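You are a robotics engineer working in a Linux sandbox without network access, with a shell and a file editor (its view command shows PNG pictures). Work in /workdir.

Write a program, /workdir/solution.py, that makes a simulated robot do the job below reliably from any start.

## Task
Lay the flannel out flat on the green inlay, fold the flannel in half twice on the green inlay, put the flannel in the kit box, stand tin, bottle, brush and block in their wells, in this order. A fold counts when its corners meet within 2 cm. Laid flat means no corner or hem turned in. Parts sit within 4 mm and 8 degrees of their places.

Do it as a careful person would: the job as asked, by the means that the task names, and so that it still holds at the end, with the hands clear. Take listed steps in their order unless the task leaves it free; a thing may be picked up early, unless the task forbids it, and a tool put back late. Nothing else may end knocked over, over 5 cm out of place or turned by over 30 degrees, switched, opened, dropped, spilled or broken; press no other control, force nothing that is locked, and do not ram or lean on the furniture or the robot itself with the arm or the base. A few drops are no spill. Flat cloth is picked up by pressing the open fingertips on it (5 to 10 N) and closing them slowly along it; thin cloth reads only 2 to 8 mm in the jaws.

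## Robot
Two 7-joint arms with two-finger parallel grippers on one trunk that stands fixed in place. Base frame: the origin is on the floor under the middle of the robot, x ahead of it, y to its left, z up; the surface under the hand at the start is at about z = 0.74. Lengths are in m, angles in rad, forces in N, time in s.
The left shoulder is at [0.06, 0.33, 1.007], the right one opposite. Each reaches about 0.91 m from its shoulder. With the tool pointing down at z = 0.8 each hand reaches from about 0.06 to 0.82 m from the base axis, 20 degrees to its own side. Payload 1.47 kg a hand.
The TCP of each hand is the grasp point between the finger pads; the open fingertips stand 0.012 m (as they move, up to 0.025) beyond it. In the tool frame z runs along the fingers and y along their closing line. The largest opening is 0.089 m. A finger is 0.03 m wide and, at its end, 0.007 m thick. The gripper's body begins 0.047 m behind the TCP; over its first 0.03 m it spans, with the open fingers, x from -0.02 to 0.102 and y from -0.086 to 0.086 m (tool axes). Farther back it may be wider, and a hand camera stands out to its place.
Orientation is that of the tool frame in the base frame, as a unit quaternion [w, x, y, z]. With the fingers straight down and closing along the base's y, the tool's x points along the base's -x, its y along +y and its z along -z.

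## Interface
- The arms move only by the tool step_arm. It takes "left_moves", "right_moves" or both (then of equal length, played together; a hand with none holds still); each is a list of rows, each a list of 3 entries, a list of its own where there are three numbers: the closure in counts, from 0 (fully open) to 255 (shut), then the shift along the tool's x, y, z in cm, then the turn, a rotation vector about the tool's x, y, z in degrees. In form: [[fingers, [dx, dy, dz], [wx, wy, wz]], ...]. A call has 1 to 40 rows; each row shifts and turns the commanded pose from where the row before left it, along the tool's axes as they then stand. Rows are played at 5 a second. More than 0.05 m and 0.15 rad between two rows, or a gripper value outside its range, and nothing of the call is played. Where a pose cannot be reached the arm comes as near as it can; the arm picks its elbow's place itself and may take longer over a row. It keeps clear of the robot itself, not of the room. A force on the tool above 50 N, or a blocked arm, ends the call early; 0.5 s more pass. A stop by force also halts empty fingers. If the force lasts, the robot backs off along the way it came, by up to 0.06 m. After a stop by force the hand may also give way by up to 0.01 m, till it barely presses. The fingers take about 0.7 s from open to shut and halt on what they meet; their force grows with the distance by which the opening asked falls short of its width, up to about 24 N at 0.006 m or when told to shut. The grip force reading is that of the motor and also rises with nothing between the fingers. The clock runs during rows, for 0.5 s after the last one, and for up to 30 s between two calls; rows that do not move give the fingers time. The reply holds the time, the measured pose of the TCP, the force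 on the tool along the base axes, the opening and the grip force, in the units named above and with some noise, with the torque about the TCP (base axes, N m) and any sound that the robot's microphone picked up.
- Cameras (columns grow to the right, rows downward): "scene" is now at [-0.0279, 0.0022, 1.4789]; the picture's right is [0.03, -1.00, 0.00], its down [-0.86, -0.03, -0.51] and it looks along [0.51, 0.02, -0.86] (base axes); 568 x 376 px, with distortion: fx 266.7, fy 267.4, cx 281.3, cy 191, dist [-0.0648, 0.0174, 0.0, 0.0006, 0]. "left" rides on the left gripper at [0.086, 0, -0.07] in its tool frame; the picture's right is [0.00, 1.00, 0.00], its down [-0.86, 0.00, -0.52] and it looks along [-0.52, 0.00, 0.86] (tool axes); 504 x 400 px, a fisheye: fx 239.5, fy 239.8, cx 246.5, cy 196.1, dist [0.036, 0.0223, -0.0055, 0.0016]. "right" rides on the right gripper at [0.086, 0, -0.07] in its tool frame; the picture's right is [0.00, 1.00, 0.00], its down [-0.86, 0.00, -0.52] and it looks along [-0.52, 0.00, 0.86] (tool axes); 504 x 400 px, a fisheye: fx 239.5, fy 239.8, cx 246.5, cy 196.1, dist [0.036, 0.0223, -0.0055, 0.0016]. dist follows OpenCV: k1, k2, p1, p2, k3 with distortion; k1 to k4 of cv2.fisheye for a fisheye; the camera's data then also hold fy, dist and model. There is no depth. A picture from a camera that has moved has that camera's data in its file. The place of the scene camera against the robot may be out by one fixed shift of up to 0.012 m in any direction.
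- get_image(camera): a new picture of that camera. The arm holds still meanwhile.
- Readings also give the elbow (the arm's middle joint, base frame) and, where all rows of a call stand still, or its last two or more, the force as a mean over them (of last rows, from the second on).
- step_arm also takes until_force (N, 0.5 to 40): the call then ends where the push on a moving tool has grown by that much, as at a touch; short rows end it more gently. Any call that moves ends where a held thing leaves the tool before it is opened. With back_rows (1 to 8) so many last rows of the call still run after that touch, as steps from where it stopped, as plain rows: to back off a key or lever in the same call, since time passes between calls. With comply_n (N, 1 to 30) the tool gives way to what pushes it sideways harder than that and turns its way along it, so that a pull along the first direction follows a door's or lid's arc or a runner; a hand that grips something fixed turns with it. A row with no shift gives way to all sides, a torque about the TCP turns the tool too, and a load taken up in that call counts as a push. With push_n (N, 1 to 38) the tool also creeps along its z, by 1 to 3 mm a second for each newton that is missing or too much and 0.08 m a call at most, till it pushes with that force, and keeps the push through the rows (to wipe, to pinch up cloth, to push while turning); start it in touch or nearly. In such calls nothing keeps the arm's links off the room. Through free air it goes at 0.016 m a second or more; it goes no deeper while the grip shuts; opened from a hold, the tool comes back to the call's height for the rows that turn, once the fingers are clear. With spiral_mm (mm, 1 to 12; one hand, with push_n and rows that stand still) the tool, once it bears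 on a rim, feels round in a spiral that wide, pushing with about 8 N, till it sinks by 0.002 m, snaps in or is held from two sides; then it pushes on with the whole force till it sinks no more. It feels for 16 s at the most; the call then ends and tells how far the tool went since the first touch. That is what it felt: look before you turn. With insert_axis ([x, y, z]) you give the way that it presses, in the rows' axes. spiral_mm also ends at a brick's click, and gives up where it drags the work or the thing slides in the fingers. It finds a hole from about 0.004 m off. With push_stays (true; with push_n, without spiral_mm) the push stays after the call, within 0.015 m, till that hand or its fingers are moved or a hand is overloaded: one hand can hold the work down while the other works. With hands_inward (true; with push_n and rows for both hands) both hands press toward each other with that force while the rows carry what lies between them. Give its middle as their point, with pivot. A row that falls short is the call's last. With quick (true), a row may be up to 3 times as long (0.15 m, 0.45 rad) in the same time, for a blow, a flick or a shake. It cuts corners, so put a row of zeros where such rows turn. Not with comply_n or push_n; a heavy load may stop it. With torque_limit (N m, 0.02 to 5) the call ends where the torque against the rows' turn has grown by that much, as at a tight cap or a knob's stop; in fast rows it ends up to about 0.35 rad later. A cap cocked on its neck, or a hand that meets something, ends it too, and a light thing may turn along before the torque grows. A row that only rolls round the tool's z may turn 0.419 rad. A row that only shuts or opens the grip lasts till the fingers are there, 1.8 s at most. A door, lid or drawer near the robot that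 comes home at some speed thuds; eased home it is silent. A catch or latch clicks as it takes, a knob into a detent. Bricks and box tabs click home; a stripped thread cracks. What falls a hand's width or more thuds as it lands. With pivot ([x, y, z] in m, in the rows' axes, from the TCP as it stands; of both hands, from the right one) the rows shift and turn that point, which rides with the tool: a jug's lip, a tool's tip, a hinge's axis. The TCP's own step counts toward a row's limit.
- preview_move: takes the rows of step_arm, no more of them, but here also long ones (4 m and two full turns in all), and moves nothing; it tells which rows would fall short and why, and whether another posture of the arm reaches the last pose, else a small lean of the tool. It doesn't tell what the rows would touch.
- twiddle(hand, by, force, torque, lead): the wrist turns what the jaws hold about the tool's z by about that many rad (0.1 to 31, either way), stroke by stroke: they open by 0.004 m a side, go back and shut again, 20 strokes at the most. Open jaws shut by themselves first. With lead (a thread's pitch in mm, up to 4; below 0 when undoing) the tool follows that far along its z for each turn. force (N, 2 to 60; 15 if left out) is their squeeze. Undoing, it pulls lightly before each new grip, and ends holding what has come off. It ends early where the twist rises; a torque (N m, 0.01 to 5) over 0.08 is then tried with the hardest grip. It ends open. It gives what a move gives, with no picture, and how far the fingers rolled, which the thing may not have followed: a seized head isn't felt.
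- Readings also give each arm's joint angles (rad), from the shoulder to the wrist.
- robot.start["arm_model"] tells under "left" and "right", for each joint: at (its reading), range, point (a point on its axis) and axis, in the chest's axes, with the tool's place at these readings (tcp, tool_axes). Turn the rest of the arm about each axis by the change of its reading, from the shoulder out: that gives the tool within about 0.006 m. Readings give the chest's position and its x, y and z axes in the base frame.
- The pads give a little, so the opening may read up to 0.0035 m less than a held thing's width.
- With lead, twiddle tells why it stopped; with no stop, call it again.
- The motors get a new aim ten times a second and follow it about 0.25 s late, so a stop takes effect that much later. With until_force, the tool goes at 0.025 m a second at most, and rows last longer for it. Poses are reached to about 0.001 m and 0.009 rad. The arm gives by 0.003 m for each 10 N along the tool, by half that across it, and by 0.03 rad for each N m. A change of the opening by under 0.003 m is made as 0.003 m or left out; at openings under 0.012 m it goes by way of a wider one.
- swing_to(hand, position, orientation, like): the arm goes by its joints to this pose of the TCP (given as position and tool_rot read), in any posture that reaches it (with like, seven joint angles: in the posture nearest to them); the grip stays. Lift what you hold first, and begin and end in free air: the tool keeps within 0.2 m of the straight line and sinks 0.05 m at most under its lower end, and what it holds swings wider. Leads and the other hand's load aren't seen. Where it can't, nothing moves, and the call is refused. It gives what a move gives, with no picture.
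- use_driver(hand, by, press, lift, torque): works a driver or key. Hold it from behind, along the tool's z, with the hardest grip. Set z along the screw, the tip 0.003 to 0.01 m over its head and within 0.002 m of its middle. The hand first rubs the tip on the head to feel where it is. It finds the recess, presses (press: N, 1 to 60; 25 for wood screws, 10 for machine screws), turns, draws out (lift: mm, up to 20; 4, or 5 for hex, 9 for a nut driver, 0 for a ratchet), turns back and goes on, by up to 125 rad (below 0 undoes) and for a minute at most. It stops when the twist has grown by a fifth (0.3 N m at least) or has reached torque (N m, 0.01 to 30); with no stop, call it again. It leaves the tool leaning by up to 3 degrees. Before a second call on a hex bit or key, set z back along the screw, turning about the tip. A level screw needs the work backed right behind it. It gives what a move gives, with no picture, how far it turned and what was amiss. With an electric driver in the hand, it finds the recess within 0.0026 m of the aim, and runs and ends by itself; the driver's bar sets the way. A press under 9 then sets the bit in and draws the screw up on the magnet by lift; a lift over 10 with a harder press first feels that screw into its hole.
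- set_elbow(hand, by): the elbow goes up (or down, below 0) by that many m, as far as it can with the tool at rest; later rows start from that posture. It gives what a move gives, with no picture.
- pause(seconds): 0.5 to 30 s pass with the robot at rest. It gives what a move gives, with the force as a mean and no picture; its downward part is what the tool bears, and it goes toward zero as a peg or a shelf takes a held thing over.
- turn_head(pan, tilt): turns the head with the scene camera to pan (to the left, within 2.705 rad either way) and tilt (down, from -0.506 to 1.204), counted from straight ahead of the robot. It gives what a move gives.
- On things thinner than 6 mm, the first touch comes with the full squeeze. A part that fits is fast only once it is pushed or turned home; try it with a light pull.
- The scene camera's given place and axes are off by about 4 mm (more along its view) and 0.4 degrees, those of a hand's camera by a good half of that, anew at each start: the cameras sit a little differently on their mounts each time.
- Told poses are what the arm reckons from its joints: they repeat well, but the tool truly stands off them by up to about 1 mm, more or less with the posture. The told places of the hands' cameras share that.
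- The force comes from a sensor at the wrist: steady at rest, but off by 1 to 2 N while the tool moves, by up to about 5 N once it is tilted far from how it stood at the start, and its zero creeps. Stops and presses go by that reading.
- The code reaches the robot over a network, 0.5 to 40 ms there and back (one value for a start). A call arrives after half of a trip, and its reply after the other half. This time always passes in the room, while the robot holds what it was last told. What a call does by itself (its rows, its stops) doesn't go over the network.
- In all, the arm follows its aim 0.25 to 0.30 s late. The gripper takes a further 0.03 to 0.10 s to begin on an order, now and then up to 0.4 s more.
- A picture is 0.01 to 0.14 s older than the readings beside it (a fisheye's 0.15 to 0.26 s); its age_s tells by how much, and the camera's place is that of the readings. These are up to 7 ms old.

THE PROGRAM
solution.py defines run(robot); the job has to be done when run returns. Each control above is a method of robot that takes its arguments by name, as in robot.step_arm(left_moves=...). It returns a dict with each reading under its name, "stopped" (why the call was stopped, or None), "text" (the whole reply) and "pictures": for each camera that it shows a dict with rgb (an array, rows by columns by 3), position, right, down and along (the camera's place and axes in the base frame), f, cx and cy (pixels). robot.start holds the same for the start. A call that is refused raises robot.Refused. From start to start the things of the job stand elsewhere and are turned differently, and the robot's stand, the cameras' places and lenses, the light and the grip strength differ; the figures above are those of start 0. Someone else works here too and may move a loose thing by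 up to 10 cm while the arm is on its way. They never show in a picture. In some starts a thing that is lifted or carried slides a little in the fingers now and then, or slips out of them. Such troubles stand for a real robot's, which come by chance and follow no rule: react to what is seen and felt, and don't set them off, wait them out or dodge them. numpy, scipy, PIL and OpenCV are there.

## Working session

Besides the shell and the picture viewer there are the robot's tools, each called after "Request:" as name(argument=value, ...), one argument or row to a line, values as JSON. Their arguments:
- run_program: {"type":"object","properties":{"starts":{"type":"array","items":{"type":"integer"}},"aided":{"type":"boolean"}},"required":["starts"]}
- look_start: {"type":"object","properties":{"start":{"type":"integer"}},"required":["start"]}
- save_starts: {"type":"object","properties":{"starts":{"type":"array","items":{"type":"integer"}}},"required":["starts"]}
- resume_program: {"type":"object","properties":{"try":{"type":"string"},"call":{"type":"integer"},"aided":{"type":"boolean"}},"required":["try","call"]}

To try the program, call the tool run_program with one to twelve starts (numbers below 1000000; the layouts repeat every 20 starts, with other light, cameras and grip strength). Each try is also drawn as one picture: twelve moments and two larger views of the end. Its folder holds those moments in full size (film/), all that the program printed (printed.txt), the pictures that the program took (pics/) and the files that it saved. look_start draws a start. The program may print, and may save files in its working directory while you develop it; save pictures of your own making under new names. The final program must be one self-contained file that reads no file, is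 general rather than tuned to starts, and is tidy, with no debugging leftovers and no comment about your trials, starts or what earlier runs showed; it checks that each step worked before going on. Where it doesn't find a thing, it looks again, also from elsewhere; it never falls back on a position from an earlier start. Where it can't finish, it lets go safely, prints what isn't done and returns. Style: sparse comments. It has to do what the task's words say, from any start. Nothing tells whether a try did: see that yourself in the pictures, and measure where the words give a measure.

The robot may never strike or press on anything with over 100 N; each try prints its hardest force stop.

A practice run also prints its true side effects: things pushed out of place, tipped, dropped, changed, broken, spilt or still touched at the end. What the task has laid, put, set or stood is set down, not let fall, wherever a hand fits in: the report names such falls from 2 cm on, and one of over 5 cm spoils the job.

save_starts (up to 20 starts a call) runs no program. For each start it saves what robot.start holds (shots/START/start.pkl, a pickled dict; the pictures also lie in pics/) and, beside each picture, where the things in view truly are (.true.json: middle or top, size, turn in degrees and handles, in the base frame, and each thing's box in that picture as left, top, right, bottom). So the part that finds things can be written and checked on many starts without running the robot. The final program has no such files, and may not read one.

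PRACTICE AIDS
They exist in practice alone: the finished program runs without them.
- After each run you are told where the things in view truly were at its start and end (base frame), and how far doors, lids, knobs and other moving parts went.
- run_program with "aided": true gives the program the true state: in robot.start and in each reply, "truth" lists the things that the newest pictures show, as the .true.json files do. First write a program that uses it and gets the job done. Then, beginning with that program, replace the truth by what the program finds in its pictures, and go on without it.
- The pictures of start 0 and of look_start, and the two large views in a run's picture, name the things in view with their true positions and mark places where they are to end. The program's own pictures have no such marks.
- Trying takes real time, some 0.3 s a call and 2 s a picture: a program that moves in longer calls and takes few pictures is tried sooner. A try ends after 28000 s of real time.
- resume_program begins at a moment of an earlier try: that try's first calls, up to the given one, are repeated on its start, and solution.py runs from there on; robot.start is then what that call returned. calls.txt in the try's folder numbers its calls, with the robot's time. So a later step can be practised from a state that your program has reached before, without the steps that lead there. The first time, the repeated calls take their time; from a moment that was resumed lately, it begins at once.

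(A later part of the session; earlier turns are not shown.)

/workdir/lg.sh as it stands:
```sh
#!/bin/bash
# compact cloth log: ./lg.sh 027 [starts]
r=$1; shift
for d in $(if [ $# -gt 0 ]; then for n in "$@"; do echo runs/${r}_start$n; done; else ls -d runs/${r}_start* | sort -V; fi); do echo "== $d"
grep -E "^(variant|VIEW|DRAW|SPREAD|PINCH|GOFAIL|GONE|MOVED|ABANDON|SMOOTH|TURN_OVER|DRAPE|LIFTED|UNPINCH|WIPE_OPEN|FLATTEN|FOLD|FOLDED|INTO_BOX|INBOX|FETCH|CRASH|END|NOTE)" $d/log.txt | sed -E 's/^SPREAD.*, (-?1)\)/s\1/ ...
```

```bash
cd /workdir && cat src/72_scene.py; cat dev/drycloth.py; cat dev/off.py; cat dev/v.py dev/w.py
```

```text
class Scene:
    """What is known of the box and the four things, kept up by the right hand's camera."""

    LOOKOUTS = [(-0.02, -0.36, 0.42, 0), (0.12, -0.2, 0.32, 30), (0.1, -0.46, 0.32, 0), (-0.12, -0.2, 0.34, 60),
                (0.02, 0.0, 0.34, 30), (-0.1, -0.45, 0.34, 90), (0.05, 0.12, 0.3, 60), (0.2, -0.34, 0.26, 0)]

    def __init__(self, table):
        self.table, self.rig = table, table.rig
        self.box = None
        self.things = {}
        self.stowed = []

    def survey(self, wanted=()):
        """Look over the table, from more and more places until the box and the wanted things show."""
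        cams, box, things = [], None, {}
        for dx, dy, height, heading in self.LOOKOUTS:
            cam = self.table.view('right', self.table.mid + (dx, dy), height, heading)
            if cam is None:
                continue
            cams.append(cam)
            box = box or self.spot_box(cam)
            if len(cams) < 3:
                continue
            for kind in KINDS:
                if kind.name not in things and kind.name not in self.stowed:
                    thing = locate(self.table, cams, kind)
                    if thing:
                        things[kind.name] = thing
            if box and all(name in things for name in wanted):
                break
        if box is None:
            raise Trouble('the kit box is not to be seen')
        self.box, self.things = box, things

    def find_box(self):
        """Check from above that the box stands where it stood, else look for it anew."""
        self.table.park('left')
        cam = self.table.view('right', self.box.mid, 0.3, self.rig.azimuth('right', self.box.mid))
        box = cam and self.spot_box(cam)
        if box and norm(box.mid - self.box.mid) < 0.01:
            self.box = box
        else:
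            self.survey()

    def spot_box(self, cam):
        box = Box.search(self.table, cam)
        return box if box and box.refine(cam, self.empty_wells()) else None

    def empty_wells(self):
        return [name for name in Box.WELLS if name not in self.stowed]

    def around(self, xy):
        """Close pictures of a place from three sides."""
        cams = []
        azimuth = self.rig.azimuth('right', xy)
        offsets = [-115, 0, 115]
        if wrap(aim_of(self.rig.axes('right'))[0] - azimuth) > 0:
            offsets.reverse()
        for offset in offsets:
            heading = azimuth + offset
            p = at(xy + 0.025 * toward(heading), self.table.z + 0.125)
            try:
                pose = self.rig.reach('right', lambda R: p, heading)
            except Unreachable:
                continue
            if self.rig.fly({'right': [(*pose, 0.0887)]}):
                cams.append(self.table.look('right'))
        return cams

    def inspect(self, kind):
        """A thing's pose from close by."""
        for _ in range(4):
            known = self.things.get(kind.name)
            if known:
                thing = locate(self.table, self.around(known.mid[:2]), kind, known.mid)
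                if thing:
                    self.things[kind.name] = thing
                    if norm(thing.mid - known.mid) < 0.03:
                        return thing
                    continue
            self.survey([kind.name])
        raise Trouble('the %s is not to be found' % kind.name)

    def study_box(self, *wells):
        """Fit the box from close pictures around some of its wells, and give the pictures."""
        for _ in range(3):
            spot = np.mean([self.box.well(name) for name in wells], 0)
            cams = self.around(spot)
            fits = [Box(self.box.mid, self.box.yaw, self.box.z) for _ in cams]
            fits = [box for box, cam in zip(fits, cams) if box.refine(cam, self.empty_wells())]
            if len(fits) >= 2 and np.ptp([box.well(wells[-1]) for box in fits], axis=0).max() < 0.005:
                self.box = Box(np.mean([box.mid for box in fits], 0), np.mean([box.yaw for box in fits]), self.box.z)
                return cams
            if fits and not self.empty_wells():
                return cams
            self.survey()
        raise Trouble('the wells are not to be seen')

    def seat(self, kind, yaw=0.0):
        """A thing's pose when it stands in its well."""
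        z = self.table.z + Box.FLOOR + kind.length / 2
        return Thing(kind, at(self.box.well(kind.name), z), spin(self.box.yaw + yaw))

    def in_well(self, thing):
        off = thing.mid - self.seat(thing.kind).mid
        return thing.match > 0.45 and norm(off[:2]) < 0.008 and abs(off[2]) < 0.007 and thing.tilt < 9

    def is_seated(self, kind, cams):
        seat = self.seat(kind.sunk(Box.INSERT - Box.FLOOR))
        return self.in_well(seat.fitted([Peep(cam, seat.kind, seat.mid, 0.002) for cam in cams], 10, 0.1))

    def distance(self, points, skip=None):
        """From points to the box and to the things that stand about."""
        things = [thing for name, thing in self.things.items() if name != skip]
        things += [self.seat(kind) for kind in KINDS if kind.name in self.stowed]
        return np.min([solid.distance(points) for solid in [self.box, *things]], 0)

    def clearance(self, hand, q, opening, skip=None, held=None):
        """The least gap from an arm, and from what it holds, to the things on the table and to the table."""
        p, R = self.rig.chain[hand].frames(q)[:2]
        points, radii = (part[2:] for part in self.rig.balls(hand, q, opening))
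        gap = np.min(points[:, 2] - radii) - self.table.z
        fingers = finger_balls(opening)
        fine = np.vstack([fingers, [(0.102, y, -0.047, 0.002) for y in (-0.025, 0.025)]])
        if held:
            skin = held.kind.skin @ held.axes.T + held.mid
            fine = np.vstack([fine, np.c_[skin, np.zeros(len(skin))]])
            gap = min(gap, np.min((p + skin @ R.T)[:, 2]) - self.table.z)
        points, radii = np.vstack([points, p + fine[:, :3] @ R.T]), np.r_[radii, fine[:, 3]]
        return min(gap, np.min(self.distance(points, skip) - radii))


import sys,time
exec(open('/workdir/dev/dry.py').read())
src=open('/workdir/dev/plancheck.py').read(); exec(src[src.index('FULL='):src.index('for n in')])
def poly(t,P):
    m=np.zeros(t.grid.shape,np.uint8); cv2.fillPoly(m,[np.int32(np.round(t.grid.index(np.array(P))))[:,::-1]],1); return Shape(t.grid,m>0)
def rect(t,c,a,b,ang,skew=0): return poly(t,[c+toward(ang)*u*a/2+across(toward(ang))*(v*b/2+u*skew) for u,v in((1,1),(-1,1),(-1,-1),(1,-1))])
Flannel.closer=lambda s,shape,h,tip:(shape,tip); Flannel.unmoved=lambda *a:True; Flannel.is_lifted=lambda *a:True
for nm in('smooth','drape'):
    def w(s,*a,f=getattr(Flannel,nm),nm=nm,**k):
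        x=f(s,*a,**k)
        if not x: out.append('NO'+nm)
        return x
    setattr(Flannel,nm,w)
_ab=Pincers.abandon
def ab(s,h): out.append('ABANDON'); _ab(s,h)
Pincers.abandon=ab
_go=Pincers.go
def go(s,st,*a,**k):
    r=_go(s,st,*a,**k); LE.append(max(norm(aim_of(x[h][1])[1]) for x in st for h in x))
    if not r: out.append('GOFAIL')
    return r
Pincers.go=go
import os
if os.environ.get('WHY'):
    _re=Rig.rehearse
    def re(s,poses,q=None,cl=None):
        g,e=_re(s,poses,q,cl)
        if cl and g<=0.006:
            qq=dict(q); op=dict(s.opening)
            for k,stage in enumerate(zip(*poses.values())):
                bad=None
                for h,(p,R,w) in zip(poses,stage):
                    x=s.chain[h].solve(p,R,qq[h],rounds=10); op[h]=w
                    if x is None or not s.chain[h].allows(x): bad=('limit',h,x if x is None else np.round(x,2)); break
                    qq[h]=x
                    if cl(h,x,w)<=0.006: bad=('scene',h)
                if not bad and s.off_wall('right',qq['right'])<=0.002: bad=('wall',np.round(qq['right'],2))
                if not bad and s.room(qq,op)<=0.006: bad=('arms',)
                if bad: print('   why',n,len(out),k,'/',len(poses[h]),round(g,3),*bad,[np.round(x[0],2) for x in stage]); break
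        return g,e
    Rig.rehearse=re
    _fl=Rig.fly
    def fl(s,ways,**k):
        a={h:(np.round(s.place(h),2),round(aim_of(s.axes(h))[0])) for h in HANDS}; x=_fl(s,ways,**k)
        if not x: print('   nofly',n,len(out),a,{h:(np.round(w[-1][0],2),round(aim_of(w[-1][1])[0])) for h,w in ways.items()})
        return x
    Rig.fly=fl
    _rc=Rig.reach
    def rc(s,h,place,hd,lean=(0,0),along=None):
        try: return _rc(s,h,place,hd,lean,along)
        except Unreachable:
            if along is None: print('   unreach',n,len(out),h,np.round(place(aim(hd,lean)),2),round(hd))
            raise
    Rig.reach=rc
for n in (map(int,sys.argv[1:]) if sys.argv[1:] else range(20)):
    r=Dry(n); r.thin=True; rig=Rig(r); t=Table(rig); t.survey(t.read(Cam(r.start['pictures']['scene']),'scene')); t.park(); tr=truth(n); sc=Scene(t); t.look=lambda h:True
    c=np.array(tr['kit box']['centre'][:2]); k=np.array(tr['kit box top']['top'][:2]); sc.box=Box(c,bearing(c-k)-90,t.z)
    sc.things={k.name:true_thing(k,tr[FULL[k.name]],n) for k in KINDS}; out=[]; f=Flannel(sc); G=t.mid; H=f.home; t0=time.time()
    def step(name,fn,shape,xy=H,h=0.42):
        global cloth_plan,LE
        LE=[0]; cloth_plan=lambda *a:(shape.mask,np.ones_like(shape.mask)); f.overview(xy,h); ta=r.t
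        try: x=fn(shape)
        except Unreachable: x='UNREACH'
        out.append('%s%s(%d,%ds)'%(name,'' if x is True or isinstance(x,Shape) or x is None else ' '+str(x).upper(),max(LE),r.t-ta))
    def heap(s,m=1):
        global cloth_plan
        A=H+(-0.12,-0.16)+0.45*toward(58); cone=poly(t,[A,A-toward(58+m*17)*0.29,A-toward(58)*0.39,A-toward(58-m*10)*0.28]); cloth_plan=lambda *a:(cone.mask,None); return f.open_heap(s)
    def spread(away):
        def fn(s):
            f.let_go_at=[p for p,_,_ in s.tips() if (p-s.mid)@toward(away)>0]; f_h=f.hems; f.hems=lambda s,q:f_h(s,q)[:1 if s.area>0.07 else 2]; plan=f.plan_spread(s,Quad(s)); f.hems=f_h
            return bool(plan) and f.spread(s,*plan)
        return fn
    for m in(1,-1): step('heap',lambda s:heap(s,m),poly(t,[G+(-0.18,-0.05),G+(-0.05,0.07),G+(0.13,0),G+(0,-0.05)])); E=np.mean(f.let_go_at,0); sd=1 if E[0]>G[0] else -1; f.let_go_at=[]; step('kite%d'%sd,spread(90-90*sd),poly(t,[E+(0,0.19),E+(-sd*0.28,0.07),E+(-sd*0.13,-0.21),E+(0,-0.14)]))
    if os.environ.get('KITE'): print(n,' '.join(out),flush=True); continue
    for nm,away,ang in(('near',0,0),('far',180,0),('L',-60,30),('R',60,-30),): step(nm,spread(away),rect(t,H,.312,.312,ang) if ang==0 else rect(t,H+(0.02,0),.312,.312,ang))
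    E=np.array([np.clip(0.57,G[0]+0.01,G[0]+0.08),H[1]+0.05]); step('tri',spread(0),poly(t,[E+(0,0.21),E+(-0.225,0),E+(0,-0.21)]))
    for sk in(0.01,-0.01): step('sq',f.stretch,rect(t,H,.312,.312,0,sk))
    for k in range(4): step('w%d'%k,lambda s:f.wipe_open(s,Quad(s),k) or f.rig.opening['left']>0.07 or f.rig.opening['right']>0.07,rect(t,H,.312,.312,0)); t.park()
    for sx in(1,-1): step('turn%d'%sx,lambda s:f.turn_over(s,H+(sx*0.15,0.15)),rect(t,H,.312,.312,-5*sx))
    step('f1',f.fold_once,rect(t,H,.312,.312,3))
    c=H+(0.01,0); step('al',lambda s:f.smooth(s,np.array([c+0.045*toward(115)+u*0.13*toward(25) for u in(1,-1)]),np.array([0.01*toward(115)]*2)),rect(t,c,.312,.158,25),c); step('f2',f.fold_twice,rect(t,c,.312,.158,25),c)
    c=H+(0.035,-0.05); step('box',f.into_box,rect(t,c,.16,.16,0),c,0.26); b=sc.box.world(Box.BAY); step('in',lambda s:bool(f.is_in_box(s)),rect(t,b,.16,.16,sc.box.yaw),b,0.3)
    step('fetch',lambda s:f.fetch(s) or f.hands.holding(['right']),rect(t,b,.16,.16,sc.box.yaw),b); _ab(f.hands,H)
    print(n,np.round(G,2),round(H[1]-G[1],2),' '.join(out),'short',r.short,'gap %.3f'%r.worst,'sw',r.swings,'%.0fs'%(time.time()-t0),flush=True)
import glob
for f in sorted(glob.glob('/workdir/src/*.py')): exec(open(f).read())
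exec(open('/workdir/dev/tools.py').read().replace("exec(open('/workdir/dev/cam.py').read())",""))
class Fake:
    Refused=Exception
    def __init__(s,i): s.start=pickle.load(open(f'/workdir/shots/{i}/start.pkl','rb'))
    def get_image(s,camera): return {'pictures':s.start['pictures']}
def plan_img(grid,cam,z=0.74): return np.ascontiguousarray(np.clip(grid.warp(cam,cam.rgb,z),0,255).astype(np.uint8)[::-1,::-1,::-1])
def ppx(grid,xy):
    ij=grid.index(xy); return (int(round(grid.shape[1]-1-ij[1])),int(round(grid.shape[0]-1-ij[0])))
def plans(pattern,cols,G=None,scale=1,path='/tmp/a.png',tags=None):
    "ortho views of saved pictures with true corners"
    ims=[];lb=[]
    for run in sorted(glob.glob(pattern),key=lambda s:int(s.split('start')[-1])):
        n=int(run.split('start')[-1]); g=np.array(truth(n%20)['green inlay']['top'][:2]); grid=Grid(g-[0.27,0.27],g+[0.25,0.29],0.002); row=[]
        for f,d in pk(run+'/p*.pkl'):
            tag=f.split('_')[-1][:-4]
            if tags and not any(tag.startswith(x) for x in tags): continue
            c=Cam(d['pic']); im=plan_img(grid,c)
            if tag=='taut': im=cv2.resize(c.rgb[:,60:460,::-1],grid.shape[::-1])
            else:
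              for x in d['truth'] or []:
                if x['name']=='flannel':
                    for k,p in enumerate(x['own_corners']): cv2.circle(im,ppx(grid,p),4,(0,0,255),1); cv2.putText(im,str(k),np.add(ppx(grid,p),4),0,0.4,(255,0,0))
            row.append((im,f.split('start')[1][:-4] if tag!='start' else str(n)))
        row=row[:cols]; row+=[(np.zeros((9,9,3),np.uint8),'')]*(cols-len(row))
        ims+=[r[0] for r in row]; lb+=[r[1] for r in row]
    return ims,lb
def replay(run):
    "table with calibration from a survey run, and a reader of its pictures"
    n=int(run.split('start')[-1])%20; f=Fake(n); rig=Rig(f); t=Table(rig); t.survey(t.read(Cam(f.start['pictures']['scene']),'scene'))
    def rd(d):
        rig.now=d['last']; return t.read(Cam(d['pic']),d['cam'])
    t.fit_mounts([(d['cam'],rd(d)) for f,d in pk(run+'/p*_cal*.pkl')])
    return t,rd
exec(open('/workdir/dev/off.py').read())
pat,cols,scale=sys.argv[1],int(sys.argv[2]),float(sys.argv[3]); skip=sys.argv[4].split(',') if len(sys.argv)>4 else ['close','hover']
L=[(f,d) for f,d in pk('runs/'+pat+'/p*.pkl') if not any(f.endswith('_'+s+'.pkl') for s in skip)]
def im(f,d):
    if f.endswith('over.pkl'):
        n=int(f.split('start')[1].split('/')[0]); g=np.array(truth(n%20)['green inlay']['top'][:2]); grid=Grid(g-[0.27,0.27],g+[0.22,0.27],0.0013); i=plan_img(grid,Cam(d['pic']))
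        for x in d['truth'] or []:
            if x['name']=='flannel':
                for k,p in enumerate(x['own_corners']): cv2.circle(i,ppx(grid,p),4,(0,0,255),1); cv2.putText(i,str(k),np.add(ppx(grid,p),4),0,0.4,(255,0,0))
        return i
    return d['pic']['rgb'][20:,40:460,::-1] if d['cam']!='scene' else cv2.resize(d['pic']['rgb'][10:310,60:390,::-1],(420,380),interpolation=cv2.INTER_CUBIC)
sheet([np.ascontiguousarray(im(f,d)) for f,d in L],cols,'/tmp/a.png',[f[5:8]+f.split('/')[-1][:-4] for f,d in L],scale)
exec(open('/workdir/dev/off.py').read())
# last overview of each round, one row per start
r=sys.argv[1]; cols=int(sys.argv[2]); starts=sys.argv[3].split(','); scale=float(sys.argv[4]) if len(sys.argv)>4 else 0.6; first=int(sys.argv[5]) if len(sys.argv)>5 else 1
ims=[];lb=[]
for n in starts:
    run='runs/%s_start%s'%(r,n); g=np.array(truth(int(n)%20)['green inlay']['top'][:2]); grid=Grid(g-[0.26,0.25],g+[0.23,0.25],0.0013); row=[]
    calls=[int(l.split()[1]) for l in open(run+'/log.txt') if l.startswith('VIEW')]
    for c in calls[first:first+cols]:
        fs=glob.glob(run+'/p%03d_*.pkl'%c)
        if not fs: continue
        d=pickle.load(open(fs[0],'rb')); i=plan_img(grid,Cam(d['pic']))
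        for x in d['truth'] or []:
            if x['name']=='flannel':
                for k,p in enumerate(x['own_corners']): cv2.circle(i,ppx(grid,p),4,(0,0,255),1); cv2.putText(i,str(k),np.add(ppx(grid,p),4),0,0.5,(255,0,0))
        row.append((i,'%s/%d'%(n,c)))
    row+=[(np.zeros((9,9,3),np.uint8),'')]*(cols-len(row)); ims+=[x[0] for x in row]; lb+=[x[1] for x in row]
sheet(ims,cols if cols>5 else 2*cols,'/tmp/a.png',lb,scale)
```

```bash
cd /workdir && cat /tmp/f.py; ./lg.sh 037 13 8 11 15 17 2>/dev/null | cut -c1-330 | head -90
```

```text
import sys,glob,pickle,re,numpy as np
def T(d,k):
    p=pickle.load(open(glob.glob(d+'/p%03d_*.pkl'%k)[0],'rb')); return np.array([x for x in p['truth'] if x['name']=='flannel'][0]['own_corners'])
tw=lambda a:np.array([np.cos(np.radians(a)),np.sin(np.radians(a))])
for d in sorted(glob.glob('/workdir/runs/%s_start*'%sys.argv[1])):
    L=open(d+'/log.txt').read().split('\n'); V=[(i,int(l.split()[1]),l) for i,l in enumerate(L) if l.startswith('VIEW')]
    for i,l in enumerate(L):
        if l.startswith('FLATTEN'):
            a=[v for v in V if v[0]<i][-1]; b=[v for v in V if v[0]>i]
            if not b: continue
            A,B=T(d,a[1]),T(d,b[0][1]); m=A.mean(0); name=[('F' if c[0]>m[0] else 'N')+('L' if c[1]>m[1] else 'R') for c in A]; ix={n:k for k,n in enumerate(name)}
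            sh=np.linalg.norm(A[ix['FR']]-A[ix['NL']])-np.linalg.norm(A[ix['FL']]-A[ix['NR']])
            rel=[[int(round(1e3*(B[ix['N'+s]]-B[ix['F'+s]])[:2]@tw(x))) for x in(115,25)] for s in 'RL']
            ang=np.degrees(np.arctan2(*(A[ix['FL']]+A[ix['NL']]-A[ix['FR']]-A[ix['NR']])[1::-1]))
            print(d.split('/')[-1],name,'shear %.0f ang %.0f'%(sh*1e3,ang),'R,L',rel,re.search(r'diag \[.*?\]',a[2])[0],'z',np.round((B[:,2]-.74)*1e3))
== runs/037_start13

 40 a.30 [188,287,385,40] [403,200] b103 s26 .28 d [105,185,243,54,290,62]  P [19] D P [19] 
 61 a.61 [292,296,100,374] [439,306] b8 s9 .59 d [301,288,291,196,442,114]  s-1 P [16,24] 
 76 a.93 [298,301,298,293] [430,412] b6 s11 .9 d [303,289,313,303,442,411] tuck [1,12,9,5] SM 
 90 a1.00 [311,304,310,313] [433,442] b5 s12 .97 d [312,302,316,313,444,436] tuck [1,13,6,1] SM 
 104 a.99 [306,311,311,301] [438,431] b2 s12 .96 d [313,305,316,314,451,431] tuck [2,12,3,2] P [19,19] DRAPE 113 True 
 116 a.72 [232,308,214,310] [385,378] b4 s9 .7 d [309,158,317,124,338,348] tuck [89,69,10,2] WIPE  
 126 a.73 [308,216,311,232] [378,385] b5 s11 .7 d [309,159,317,124,338,348] tuck [89,70,9,3] WIPE  
 135 a.72 [232,308,214,310] [383,378] b3 s10 .7 d [309,159,317,124,338,348] tuck [88,70,9,1] TURN_OVER 135  s-1 P [24,19] 
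 149 a.93 [290,309,307,292] [427,419] b26 s19 .9 d [308,270,302,308,439,400] tuck [6,30,15,6] SM 
 158 a.97 [310,310,303,302] [439,427] b23 s16 .94 d [310,280,313,310,437,421] tuck [3,24,10,1] SM 
 172 a.98 [304,312,309,307] [442,428] b20 s15 .95 d [312,283,313,313,447,416] tuck [1,19,10,0] SM 
 183 a1.00 [314,310,307,305] [442,433] b15 s11 .96 d [315,291,315,314,442,432] tuck [4,14,10,0] SM 
 197 a.99 [303,313,312,306] [440,432] b11 s12 .96 d [315,294,313,315,447,426] tuck [1,10,10,1] WIPE  
 210 a1.00 [302,315,314,309] [439,438] b7 s12 .97 d [315,304,313,315,447,434] tuck [2,4,11,0] SM 
 219 a1.01 [313,315,311,305] [445,436] b9 s11 .98 d [315,306,315,314,445,440] tuck [2,5,10,0] FLATTEN 219  NOTE flat [[0.576,0.026,0.741],[0.582,0.341,0.741],[0.276,0.354,0.745],[0.262,0.039,0.746]] P [19,19] DRAPE 228 True 
 231 a.51 [321,156,308,156] [352,350] b6 s4 .5 d [316,10,315,9,323,308]  NOTE fold1 [[4,7],[2,7]] FOLDED 1 True SM 
 249 a.51 [320,157,311,153] [352,351] b4 s4 .5 d [317,8,315,9,324,309]  NOTE aligned [[-3.0,-12.0],[-3.0,-10.0]] [[4,8],[2,7]] bottom moved [[-3.0,-10.0],[-3.0,-7.0]] FOLDED 1 True LIFTED 261 True 41 .43 d [263,6,251,16,266,248] P [41,32] DRAPE 264 True 
 267 a.26 [160,150,160,160] [223,223] b6 s5 .26 d [9,8,10,16,12,17]  NOTE fold2 [[0.407,0.23,0.745],[0.412,0.223,0.741],[0.418,0.229,0.741],[0.421,0.236,0.748]] FOLDED 2 True INTO_BOX 285  
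 289 a.25 [157,162,149,156] [222,219] b5 s4 .26 d [10,1,22,19,11,21]  FOLDED 2 True INBOX True [0.083,0.088] END 290 1654 
== runs/037_start8

 43 a.31 [239,194,42,298] [312,216] b30 s26 .3 d [103,163,248,105,263,103]  P [2] D P [36] UNPINCH 60 P [24] 
 72 a.45 [294,281,3,420] [423,279] b3 s22 .44 d [238,297,299,265,433,31]  s-1 P [4,2] GOFAIL 79 [4,2] ABANDON 81 
 84 a.44 [280,287,66,373] [439,247] b7 s13 .43 d [255,276,285,272,434,22]  P [92] DRAW 89 False ABANDON 92 
 95 a.45 [286,282,75,367] [441,240] b11 s14 .44 d [258,280,292,265,436,17]  s-1 P [8,28] 
 109 a.45 [259,162,283,277] [420,207] b6 s8 .45 d [275,287,298,287,437,19]  P [32] DRAW 114 False ABANDON 117 
 120 a.45 [235,188,285,274] [422,203] b5 s9 .45 d [280,264,295,284,438,34]  s1 P [32,32] 
 138 a.47 [281,284,269,141] [408,223] b7 s15 .46 d [285,266,301,291,432,38]  P [32] D P [28] 
 158 a.34 [303,137,195,323] [439,146] b2 s9 .33 d [265,223,214,244,442,44]  P [32] DRAW 163 False ABANDON 166 
 169 a.34 [277,163,186,331] [438,148] b13 s11 .33 d [261,226,219,238,440,45]  P [16] D P [28] 
 189 a.33 [69,411,184,371] [481,309] b30 s7 .32 d [269,200,198,256,440,24]  P [2] D P [2] D P [24] END 218 1823 
== runs/037_start11

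 53 a.32 [237,234,322,33] [341,243] b42 s21 .31 d [106,181,220,87,274,40]  P [21] D P [21] 
 74 a.72 [276,301,173,335] [424,343] b12 s13 .69 d [305,252,273,150,421,223] tuck [122,22,6,0] s-1 UNPINCH 83 UNPINCH 89 P [21,21] 
 102 a.90 [312,279,277,320] [399,438] b27 s20 .87 d [286,205,295,304,400,365] tuck [13,34,60,3] SM 
 114 a.90 [300,286,291,300] [436,394] b21 s17 .86 d [287,237,302,297,437,350] tuck [2,24,44,2] SM 
 122 a.89 [301,285,289,300] [437,393] b20 s15 .86 d [287,237,302,297,437,350] tuck [2,23,45,4] WIPE  
 134 a.91 [300,291,291,302] [439,397] b18 s14 .88 d [291,241,303,297,439,355] tuck [2,17,43,4] WIPE  
 147 a.91 [300,293,293,301] [441,397] b20 s16 .88 d [291,246,304,298,444,355] tuck [2,13,45,3] WIPE  
 159 a.91 [301,292,292,302] [443,395] b19 s15 .88 d [291,246,302,299,444,354] tuck [2,13,43,1] SM 
 174 a.99 [313,303,304,313] [430,442] b21 s16 .96 d [294,260,314,311,437,393] tuck [2,11,47,2] SM 
 186 a.98 [314,300,300,312] [440,427] b21 s16 .94 d [295,257,313,313,446,383] tuck [2,13,45,0] P [21,21] DRAPE 195 True 
 198 a.71 [312,221,309,223] [385,379] b19 s14 .68 d [306,123,306,141,349,315] tuck [1,30,74,81] WIPE  
 207 a.72 [305,222,313,226] [385,378] b12 s8 .68 d [310,143,306,141,347,332] tuck [2,5,75,83] TURN_OVER 207  s1 P [15,21] 
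 223 a.97 [298,318,303,300] [420,441] b8 s10 .92 d [302,305,310,300,435,426] tuck [13,7,10,10] SM 
 237 a.94 [303,302,294,297] [432,414] b4 s10 .9 d [305,300,305,303,447,410] tuck [10,2,9,4] P [25,21] DRAPE 247 True 
 250 a.69 [227,314,201,306] [383,370] b7 s7 .67 d [315,134,305,151,355,327]  WIPE  
 259 a.69 [227,314,201,306] [383,370] b8 s7 .67 d [314,134,306,151,354,328]  WIPE  
 269 a.70 [229,313,201,309] [383,372] b7 s7 .67 d [316,136,306,152,354,331]  TURN_OVER 269  s-1 P [21,29] 
 283 a.92 [293,315,293,284] [421,417] b16 s10 .89 d [297,296,301,291,432,406] tuck [22,6,11,15] SM 
 298 a.99 [311,310,308,307] [429,444] b13 s9 .97 d [312,304,301,300,433,427] tuck [20,7,3,3] SM 
 310 a1.00 [312,305,307,310] [439,434] b11 s10 .97 d [315,305,304,302,447,420] tuck [17,10,4,3] SM 
 325 a1.01 [313,308,310,311] [434,444] b12 s8 .98 d [315,308,306,304,445,427] tuck [18,10,1,5] WIPE  
 337 a1.01 [311,313,308,309] [442,436] b12 s9 .98 d [315,307,304,303,444,425] tuck [18,9,2,3] FLATTEN 337  NOTE flat [[0.267,5,0.742],[0.258,0.32,0.741],[0.565,0.334,0.741],[0.569,0.03,0.74]] P [21,21] DRAPE 346 True 
 349 a.53 [313,162,326,157] [362,352] b14 s10 .52 d [316,24,303,17,301,316]  NOTE fold1 [[17,1],[-19,14]] FOLDED 1 True SM 
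 367 a.52 [313,163,318,154] [358,347] b11 s8 .51 d [311,24,300,17,297,312]  NOTE aligned [[8.0,-21.0],[-19.0,6.0]] [[17,0],[-17,15]] bottom moved [[2.0,-20.0],[-18.0,7.0]] FOLDED 1 True LIFTED 379 True 15 .43 d [269,25,256,16,254,269] P [15,25] DRAPE 382 True 
 385 a.29 [163,183,192,140] [255,222] b25 s22 .28 d [30,51,35,98,69,83]  NOTE fold2 [[0.41,0.18,0.742],[0.427,0.155,0.741],[0.4,0.112,0.741],[0.38,0.088,0.756]] FOLDED 2 False P [29] DRAW 395 False ABANDON 398 END 399 1842 
== runs/037_start15

 41 a.28 [182,270,371,48] [390,197] b97 s26 .27 d [102,186,238,65,289,61]  P [2] D P [25] 
 62 a.79 [300,310,194,322] [430,362] b10 s10 .76 d [310,294,293,154,442,248] tuck [109,12,9,1] s-1 P [2,2] 
 75 a.83 [300,315,273,250] [431,366] b15 s16 .81 d [283,268,299,294,437,368] tuck [22,6,29,9] SM 
 84 a.78 [288,269,253,279] [401,367] b9 s17 .76 d [284,266,301,292,392,416] tuck [3,10,23,15] s1 P [15,2] 
 102 a.91 [303,272,301,303] [420,413] b8 s26 .89 d [308,283,306,298,427,418] tuck [1,4,37,5] SM 
 114 a.90 [274,298,303,293] [427,398] b5 s22 .88 d [306,282,310,300,412,435] tuck [2,7,29,7] WIPE  
 126 a.90 [274,298,303,293] [427,397] b5 s23 .88 d [305,282,311,300,412,435] tuck [2,8,30,6] WIPE  
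 138 a.90 [304,294,274,298] [427,400] b6 s25 .87 d [307,280,310,299,412,433] tuck [3,6,32,7] SM 
 150 a.95 [305,285,308,307] [444,408] b4 s21 .93 d [313,291,314,308,449,418] tuck [3,3,28,2] SM 
 162 a.96 [299,307,302,302] [443,413] b4 s11 .94 d [310,300,314,307,427,443] tuck [3,12,7,4] SM 
 176 a.98 [307,304,308,301] [438,425] b2 s11 .95 d [311,307,315,308,450,428] tuck [3,12,5,3] SM 
 188 a1.00 [310,310,314,304] [432,443] b4 s9 .97 d [315,309,315,312,444,442] tuck [3,10,3,3] FLATTEN 188  NOTE flat [[0.401,-0.051,0.745],[0.415,0.264,0.741],[0.724,0.253,0.741],[0.713,-0.062,0.741]] P [25,2] DRAPE 197 True 
 200 a.51 [312,153,319,158] [354,349] b7 s4 .51 d [315,10,314,6,312,318]  NOTE fold1 [[5,3],[-9,3]] FOLDED 1 True SM 
 218 a.51 [156,310,155,317] [348,351] b7 s5 .5 d [315,10,314,5,311,318]  NOTE aligned [[2.0,-11.0],[-5.0,2.0]] [[4,3],[-9,3]] bottom moved [[0.0,-9.0],[-5.0,3.0]] FOLDED 1 True LIFTED 232 True 75 .43 d [261,7,269,9,262,268] P [75,25] DRAPE 235 True 
 238 a.30 [162,197,187,148] [264,223] b33 s20 .29 d [14,48,38,93,62,81]  NOTE fold2 [[0.425,0.133,0.742],[0.427,0.119,0.741],[0.417,0.072,0.741],[0.389,0.048,0.752]] FOLDED 2 False P [2] D P [25] D ABANDON 265 
 271 a.26 [163,163,147,160] [232,216] b12 s19 .25 d [35,63,44,78,41,98]  P [25] D P [2] D P [92] UNPINCH 299 P [2] END 310 1836 
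== runs/037_start17

 42 a.32 [221,267,363,21] [374,226] b73 s25 .3 d [103,196,244,100,298,73]  P [23] D P [21] 
 63 a.60 [261,298,127,363] [441,304] b11 s15 .59 d [162,288,239,297,437,143]  s-1 P [16,23] 
 78 a.92 [318,300,262,322] [455,391] b15 s9 .89 d [310,300,234,311,447,364] tuck [3,4,30,11] SM 
 92 a.87 [301,247,302,307] [413,404] b5 s10 .85 d [306,304,229,299,409,393] tuck [1,9,26,3] WIPE  
 104 a.87 [299,247,305,307] [412,406] b7 s11 .84 d [305,300,231,302,410,392] tuck [2,10,25,4] WIPE  
 117 a.87 [296,246,306,307] [410,405] b6 s11 .84 d [305,298,231,303,409,392] tuck [2,9,24,4] SM 
 126 a.94 [311,304,275,315] [449,401] b12 s8 .91 d [307,309,253,308,443,386] tuck [6,3,25,10] SM 
 137 a.89 [305,261,295,309] [419,407] b5 s13 .87 d [307,307,258,299,412,415] tuck [1,7,10,2] P [21,21] DRAPE 147 True 
 150 a.73 [309,214,313,235] [384,382] b7 s5 .7 d [136,304,149,313,345,333] tuck [1,6,79,77] WIPE  
 159 a.72 [234,308,213,313] [381,384] b7 s6 .7 d [136,304,149,313,345,333] tuck [0,4,80,77] WIPE  
```

```bash
cd /workdir && for d in runs/03[67]_start*; do if grep -q INTO_BOX $d/log.txt; then echo == $d; awk '/FOLDED 2 True/{p=1} p{print} /INBOX/{p=0}' $d/log.txt | grep -E "step_arm|VIEW|INBOX" | grep -vE "w0.0[48]" | sed -E 's/F\[[^]]*\]//g' | cut -c1-200 | head -14; grep -E "NOTE fold2" $d/log.txt; fi; done; sed -n 1,60p src/60_box.py
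```

```text
== runs/036_start0
# 137 step_arm  t=249.5 (4)   l [0.5573, 0.0872, 0.8632]  w0.0376/0.1 r [0.5529, -0.0341, 0.864]  w0.036/0.2
# 140 step_arm  t=251.3 (3)   l [0.5576, 0.088, 0.7741]  w0.0376/0.0 r [0.5547, -0.0344, 0.7742]  w0.036/0.1
# 141 step_arm  t=253.6 (18)   l [0.5433, 0.0842, 0.7692]  w0.004/23.8 r [0.5406, -0.0314, 0.7687]  w0.0059/4.8
# 142 step_arm  t=255.9 (26)   l [0.4377, 0.0856, 0.954]  w0.0036/23.9 r [0.4355, -0.0242, 0.9544]  w0.0029/24.0
# 143 step_arm  t=259.4 (39)   l [0.2391, -0.1706, 1.0271]  w0.0036/24.1 r [0.203, -0.2766, 1.0281]  w0.0029/24.0
# 144 step_arm  t=274.1 (122)   l [0.4157, -0.2305, 0.7839]  w0.0036/23.6 r [0.3816, -0.3384, 0.7851]  w0.0029/24.1
# 145 step_arm  t=276.0 (11)   l [0.4147, -0.2307, 0.8827]  w0.0229/0.1 r [0.3808, -0.3395, 0.8854]  w0.022/0.0
VIEW 148 area 0.25 sides [150, 154, 154, 156] diag [217, 217] blunt 3 stray 2 | open 0.26 d [6, 4, 6, 9, 5, 7] 
INBOX True [0.078, 0.082]
== runs/036_start1
# 140 step_arm  t=254.6 (3)   l [0.5518, 0.1698, 0.864]  w0.0377/0.1 r [0.5566, 0.0479, 0.8636]  w0.0364/0.0
# 143 step_arm  t=256.4 (3)   l [0.5525, 0.1709, 0.7741]  w0.0377/0.1 r [0.5567, 0.0487, 0.7744]  w0.0364/0.1
# 144 step_arm  t=258.8 (13)   l [0.5381, 0.1666, 0.7694]  w0.0065/9.0 r [0.5426, 0.0505, 0.7685]  w0.0088/27.8
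# 145 step_arm  t=261.7 (22)   l [0.4352, 0.1606, 0.9544]  w0.0031/28.0 r [0.4387, 0.0484, 0.9534]  w0.0088/27.3
# 146 step_arm  t=265.5 (29)   l [0.2873, -0.1233, 1.0296]  w0.0031/27.7 r [0.291, -0.2366, 1.027]  w0.0088/27.2
# 147 step_arm  t=280.9 (107)   l [0.4748, -0.1174, 0.7845]  w0.0031/28.8 r [0.4787, -0.2293, 0.7836]  w0.0088/27.5
# 148 step_arm  t=282.8 (10)   l [0.4752, -0.118, 0.8839]  w0.0224/0.2 r [0.4782, -0.229, 0.8837]  w0.0228/0.0
VIEW 151 area 0.26 sides [171, 153, 144, 158] diag [229, 213] blunt 3 stray 7 | open 0.26 d [12, 7, 7, 11, 6, 6] 
INBOX False [0.099, 0.083]
== runs/036_start5
# 154 step_arm  t=287.3 (4)   l [0.6209, 0.0171, 0.8641]  w0.0376/0.1 r [0.6074, -0.1039, 0.864]  w0.036/0.1
# 157 step_arm  t=289.1 (3)   l [0.6204, 0.0171, 0.7736]  w0.0376/0.1 r [0.6076, -0.1045, 0.773]  w0.036/0.0
# 158 step_arm  t=291.4 (16)   l [0.6052, 0.0155, 0.7693]  w0.0052/3.5 r [0.5942, -0.1004, 0.7679]  w0.0052/5.7
# 159 step_arm  t=293.8 (21)   l [0.5016, 0.0236, 0.9541]  w0.002/27.5 r [0.4893, -0.0892, 0.9531]  w0.004/3.3
# 160 step_arm  t=298.6 (37)   l [0.3044, -0.3158, 1.0277]  w0.002/28.5 r [0.3064, -0.4286, 1.0286]  w0.004/3.1
# 161 step_arm  t=313.2 (120)   l [0.4931, -0.3104, 0.7854]  w0.002/28.3 r [0.4935, -0.4275, 0.7825]  w0.004/3.0
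# 162 step_arm  t=315.7 (11)   l [0.4936, -0.3103, 0.8846]  w0.022/0.0 r [0.4932, -0.4276, 0.8828]  w0.022/0.0
VIEW 165 area 0.30 sides [152, 213, 207, 143] diag [287, 209] blunt 48 stray 26 | open 0.3 d [115, 17, 108, 9, 113, 110] 
INBOX False [0.101, 0.125]
== runs/036_start8
# 128 step_arm  t=244.1 (4)   l [0.575, 0.1874, 0.8629]  w0.0352/0.1 r [0.569, 0.0645, 0.8634]  w0.036/0.1
# 131 step_arm  t=245.9 (4)   l [0.5756, 0.1877, 0.774]  w0.0352/0.0 r [0.5686, 0.0657, 0.7739]  w0.036/0.1
# 132 step_arm  t=248.3 (18)   l [0.5604, 0.1853, 0.7686]  w0.004/5.2 r [0.554, 0.0704, 0.7684]  w0.0028/27.9
# 133 step_arm  t=250.7 (26)   l [0.4566, 0.19, 0.9547]  w0.0036/5.4 r [0.4501, 0.0773, 0.9538]  w0.0028/27.6
# 134 step_arm  t=254.3 (39)   l [0.2959, -0.095, 1.0268]  w0.0036/4.7 r [0.3027, -0.208, 1.0278]  w0.0028/28.5
# 135 step_arm  t=268.7 (113)   l [0.4811, -0.0883, 0.7845]  w0.0036/4.5 r [0.4859, -0.1967, 0.7847]  w0.0028/27.6
# 136 step_arm  t=270.7 (12)   l [0.4801, -0.0883, 0.885]  w0.0224/0.0 r [0.4855, -0.1967, 0.8853]  w0.0228/0.1
VIEW 139 area 0.26 sides [156, 146, 155, 176] diag [222, 225] blunt 13 stray 10 | open 0.26 d [16, 18, 28, 29, 5, 18] 
INBOX False [0.081, 0.09]
== runs/037_start10
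# 376 step_arm  t=649.0 (4)   l [0.5731, 0.2097, 0.8636]  w0.0372/0.1 r [0.5659, 0.0872, 0.8624]  w0.0364/0.0
# 379 step_arm  t=650.8 (2)   l [0.5726, 0.2107, 0.7736]  w0.0372/0.0 r [0.5667, 0.0888, 0.7752]  w0.0364/0.0
# 380 step_arm  t=653.7 (21)   l [0.5577, 0.2088, 0.7694]  w0.0064/8.2 r [0.5518, 0.0925, 0.768]  w0.0041/21.9
# 381 step_arm  t=656.1 (24)   l [0.4533, 0.2126, 0.9541]  w0.0028/22.0 r [0.4469, 0.0992, 0.9534]  w0.0028/21.8
# 382 step_arm  t=661.3 (51)   l [0.2594, -0.2088, 1.0262]  w0.0028/22.7 r [0.2643, -0.3219, 1.0291]  w0.0028/22.1
# 383 step_arm  t=675.9 (109)   l [0.4474, -0.201, 0.7843]  w0.0028/21.7 r [0.4526, -0.3125, 0.7833]  w0.0028/22.1
# 384 step_arm  t=677.8 (6)   l [0.4475, -0.2004, 0.8838]  w0.022/0.1 r [0.4526, -0.3145, 0.884]  w0.022/0.0
VIEW 388 area 0.26 sides [162, 160, 146, 157] diag [228, 214] blunt 7 stray 5 | open 0.26 d [29, 22, 26, 22, 10, 30] 
INBOX True [0.087, 0.086]
NOTE fold2 [[0.419, 0.233, 0.743], [0.436, 0.212, 0.742], [0.43, 0.231, 0.741], [0.432, 0.237, 0.751]]
== runs/037_start12
# 355 step_arm  t=657.5 (3)  ['stops so far: 1, the hardest at 71 N'] l [0.5529, 0.2263, 0.8647]  w0.0381/0.0 r [0.5498, 0.1056, 0.8631]  w0.0359/0.0
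# 358 step_arm  t=659.2 (2)  ['stops so far: 1, the hardest at 71 N'] l [0.5533, 0.2265, 0.7736]  w0.0381/0.2 r [0.5513, 0.1052, 0.7747]  w0.0359/0.0
# 359 step_arm  t=661.6 (12)  ['stops so far: 1, the hardest at 71 N'] l [0.538, 0.2243, 0.7688]  w0.0059/22.0 r [0.5359, 0.1086, 0.7695]  w0.0032/27.8
# 360 step_arm  t=663.8 (14)  ['stops so far: 1, the hardest at 71 N'] l [0.4345, 0.2249, 0.9548]  w0.0027/13.1 r [0.4317, 0.1097, 0.953]  w0.0027/28.4
# 361 step_arm  t=668.2 (23)  ['stops so far: 1, the hardest at 71 N'] l [0.2642, -0.0379, 1.028]  w0.0027/13.4 r [0.2383, -0.1461, 1.0261]  w0.0027/27.7
# 362 step_arm  t=682.6 (79)  ['stops so far: 1, the hardest at 71 N'] l [0.4426, -0.0804, 0.7838]  w0.0027/13.7 r [0.4178, -0.1902, 0.7839]  w0.0027/27.8
# 363 step_arm  t=684.4 (7)  ['stops so far: 1, the hardest at 71 N'] l [0.4426, -0.0804, 0.8832]  w0.0219/0.1 r [0.4175, -0.1902, 0.8845]  w0.0216/0.3
VIEW 366 area 0.26 sides [158, 143, 156, 178] diag [232, 216] blunt 9 stray 7 | open 0.26 d [23, 15, 35, 39, 18, 27] 
INBOX False [0.093, 0.086]
NOTE fold2 [[0.404, 0.219, 0.741], [0.407, 0.242, 0.741], [0.403, 0.241, 0.751], [0.421, 0.233, 0.746]]
== runs/037_start13
# 277 step_arm  t=478.1 (4)   l [0.559, 0.2066, 0.864]  w0.0373/0.1 r [0.5527, 0.0859, 0.8643]  w0.0365/0.0
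# 280 step_arm  t=479.9 (2)   l [0.5607, 0.208, 0.7745]  w0.0373/0.1 r [0.5524, 0.0863, 0.7735]  w0.0365/0.0
# 281 step_arm  t=482.2 (14)   l [0.5462, 0.2062, 0.768]  w0.0059/8.9 r [0.5395, 0.0891, 0.7683]  w0.0059/5.4
# 282 step_arm  t=484.5 (19)   l [0.4416, 0.2114, 0.955]  w0.0027/28.1 r [0.435, 0.0983, 0.9539]  w0.0024/27.9
# 283 step_arm  t=488.4 (32)   l [0.2827, -0.0968, 1.0281]  w0.0027/28.2 r [0.2968, -0.2077, 1.0283]  w0.0024/28.0
# 284 step_arm  t=502.8 (109)   l [0.4648, -0.0735, 0.7832]  w0.0027/27.7 r [0.479, -0.1856, 0.7845]  w0.0027/27.9
# 285 step_arm  t=504.9 (8)   l [0.4648, -0.0729, 0.8835]  w0.0216/0.1 r [0.4791, -0.1855, 0.885]  w0.0227/0.1
VIEW 289 area 0.25 sides [157, 162, 149, 156] diag [222, 219] blunt 5 stray 4 | open 0.26 d [10, 1, 22, 19, 11, 21] 
INBOX True [0.083, 0.088]
NOTE fold2 [[0.407, 0.23, 0.745], [0.412, 0.223, 0.741], [0.418, 0.229, 0.741], [0.421, 0.236, 0.748]]
== runs/037_start17
# 269 step_arm  t=470.8 (4)   l [0.564, 0.1846, 0.8641]  w0.0372/0.1 r [0.562, 0.0644, 0.8652]  w0.0359/0.1
# 272 step_arm  t=472.6 (3)   l [0.5645, 0.1862, 0.7734]  w0.0372/0.1 r [0.5623, 0.0636, 0.774]  w0.0359/0.1
# 273 step_arm  t=475.0 (15)   l [0.5504, 0.1838, 0.7692]  w0.0036/27.3 r [0.5488, 0.068, 0.7691]  w0.0052/6.5
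# 274 step_arm  t=477.1 (18)   l [0.4467, 0.1832, 0.9545]  w0.0031/27.7 r [0.4445, 0.0694, 0.952]  w0.0023/28.7
# 275 step_arm  t=481.5 (25)   l [0.2858, -0.0815, 1.026]  w0.0031/27.8 r [0.2785, -0.1926, 1.0264]  w0.0023/27.9
# 276 step_arm  t=495.9 (82)   l [0.4735, -0.0926, 0.7838]  w0.0031/27.8 r [0.4678, -0.2021, 0.7841]  w0.0029/27.3
# 277 step_arm  t=498.8 (10)   l [0.4726, -0.0929, 0.8846]  w0.0224/0.1 r [0.4671, -0.2023, 0.8836]  w0.0229/0.1
VIEW 280 area 0.26 sides [163, 145, 164, 165] diag [223, 227] blunt 9 stray 8 | open 0.26 d [11, 17, 24, 21, 14, 15] 
INBOX True [0.091, 0.089]
NOTE fold2 [[0.412, 0.202, 0.753], [0.419, 0.2, 0.752], [0.419, 0.198, 0.741], [0.431, 0.183, 0.747]]
def box_distance(points, half):
    d = np.abs(points) - half
    return np.linalg.norm(np.maximum(d, 0), axis=-1) + np.minimum(d.max(-1), 0)


class Box:
    """The kit box. In its own frame the row of wells runs along x and the insert lies toward y."""

    HALF = np.array([0.106, 0.136])
    RIM, INSERT, FLOOR = 0.03, 0.027, 0.008
    BAY, BAY_HALF = np.array([0.0, -0.033]), np.array([0.1, 0.097])
    ROW = 0.097
    WELLS = {'tin': (-0.066, 0.023), 'bottle': (-0.016, 0.012), 'brush': (0.029, 0.018), 'block': (0.075, 0.0135)}

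    def __init__(self, mid, yaw, z):
        self.mid, self.yaw, self.z = np.array(mid, float), float(yaw), z
        self.seen = {}

    def world(self, uv):
        return self.mid + np.asarray(uv) @ spin(self.yaw)[:2, :2].T

    def local(self, xy):
        return (np.asarray(xy)[..., :2] - self.mid) @ spin(self.yaw)[:2, :2]

    def well(self, name):
        return self.world((self.WELLS[name][0], self.ROW))

    def distance(self, points):
        uv, z = self.local(points), points[..., 2:] - self.z
        outer = box_distance(np.concatenate([uv, z], -1), np.r_[self.HALF, self.RIM])
        bay = box_distance(np.concatenate([uv - self.BAY, z - 1 - self.FLOOR], -1), np.r_[self.BAY_HALF, 1])
        return np.maximum(outer, -bay)

    @classmethod
    def search(cls, table, cam):
        """The box in one picture, by its dark insert beside the pale bay; None if it doesn't show."""
        grid = Grid((table.low[0] - 0.1, table.rig.wall), table.high + (0.2, 0.0), 0.004)
        grey = (np.abs(cam.red - 0.15) < 0.2) & (np.abs(cam.blue - 0.1) < 0.17)
        dark = grey & (cam.level < 0.58) & (cam.red + cam.blue > 0.1) & ~cam.hidden
        pale = (cam.red > 0.15) & (cam.red < 0.39) & (cam.blue < -0.12) | (cam.blue < -0.55)
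        dark, pale = (grid.warp(cam, image, table.z + cls.INSERT) for image in (dark, pale))
        steps = np.arange(-64, 65) * grid.cell
        offsets = np.stack(np.meshgrid(steps, steps, indexing='ij'), -1)
        best = (0.0, None)
        for yaw in range(0, 360, 4):
            uv = offsets @ spin(yaw)[:2, :2]
            insert = box_distance(uv, (0.1, 0.033))
            bay = box_distance(uv + (0, 0.13), (0.09, 0.08)) < 0
            ring = (insert > 0.004) & (insert < 0.016)
            kernel = (insert < 0) / np.sum(insert < 0) - ring / ring.sum()
            score = cv2.filter2D(dark, -1, kernel, borderType=cv2.BORDER_CONSTANT)
            score += 0.4 * cv2.filter2D(pale, -1, bay / bay.sum(), borderType=cv2.BORDER_CONSTANT)
            if score.max() > best[0]:
                row = grid.world(np.unravel_index(np.argmax(score), score.shape))
                best = (score.max(), cls(row - cls.ROW * toward(yaw + 90), yaw, table.z))
        return best[1] if best[0] > 0.8 else None

    def edges(self):
        """Points and outward normals, in the box's frame, of each well's mouth and of the insert's outline."""
        def rectangle(mid, half, n):
```

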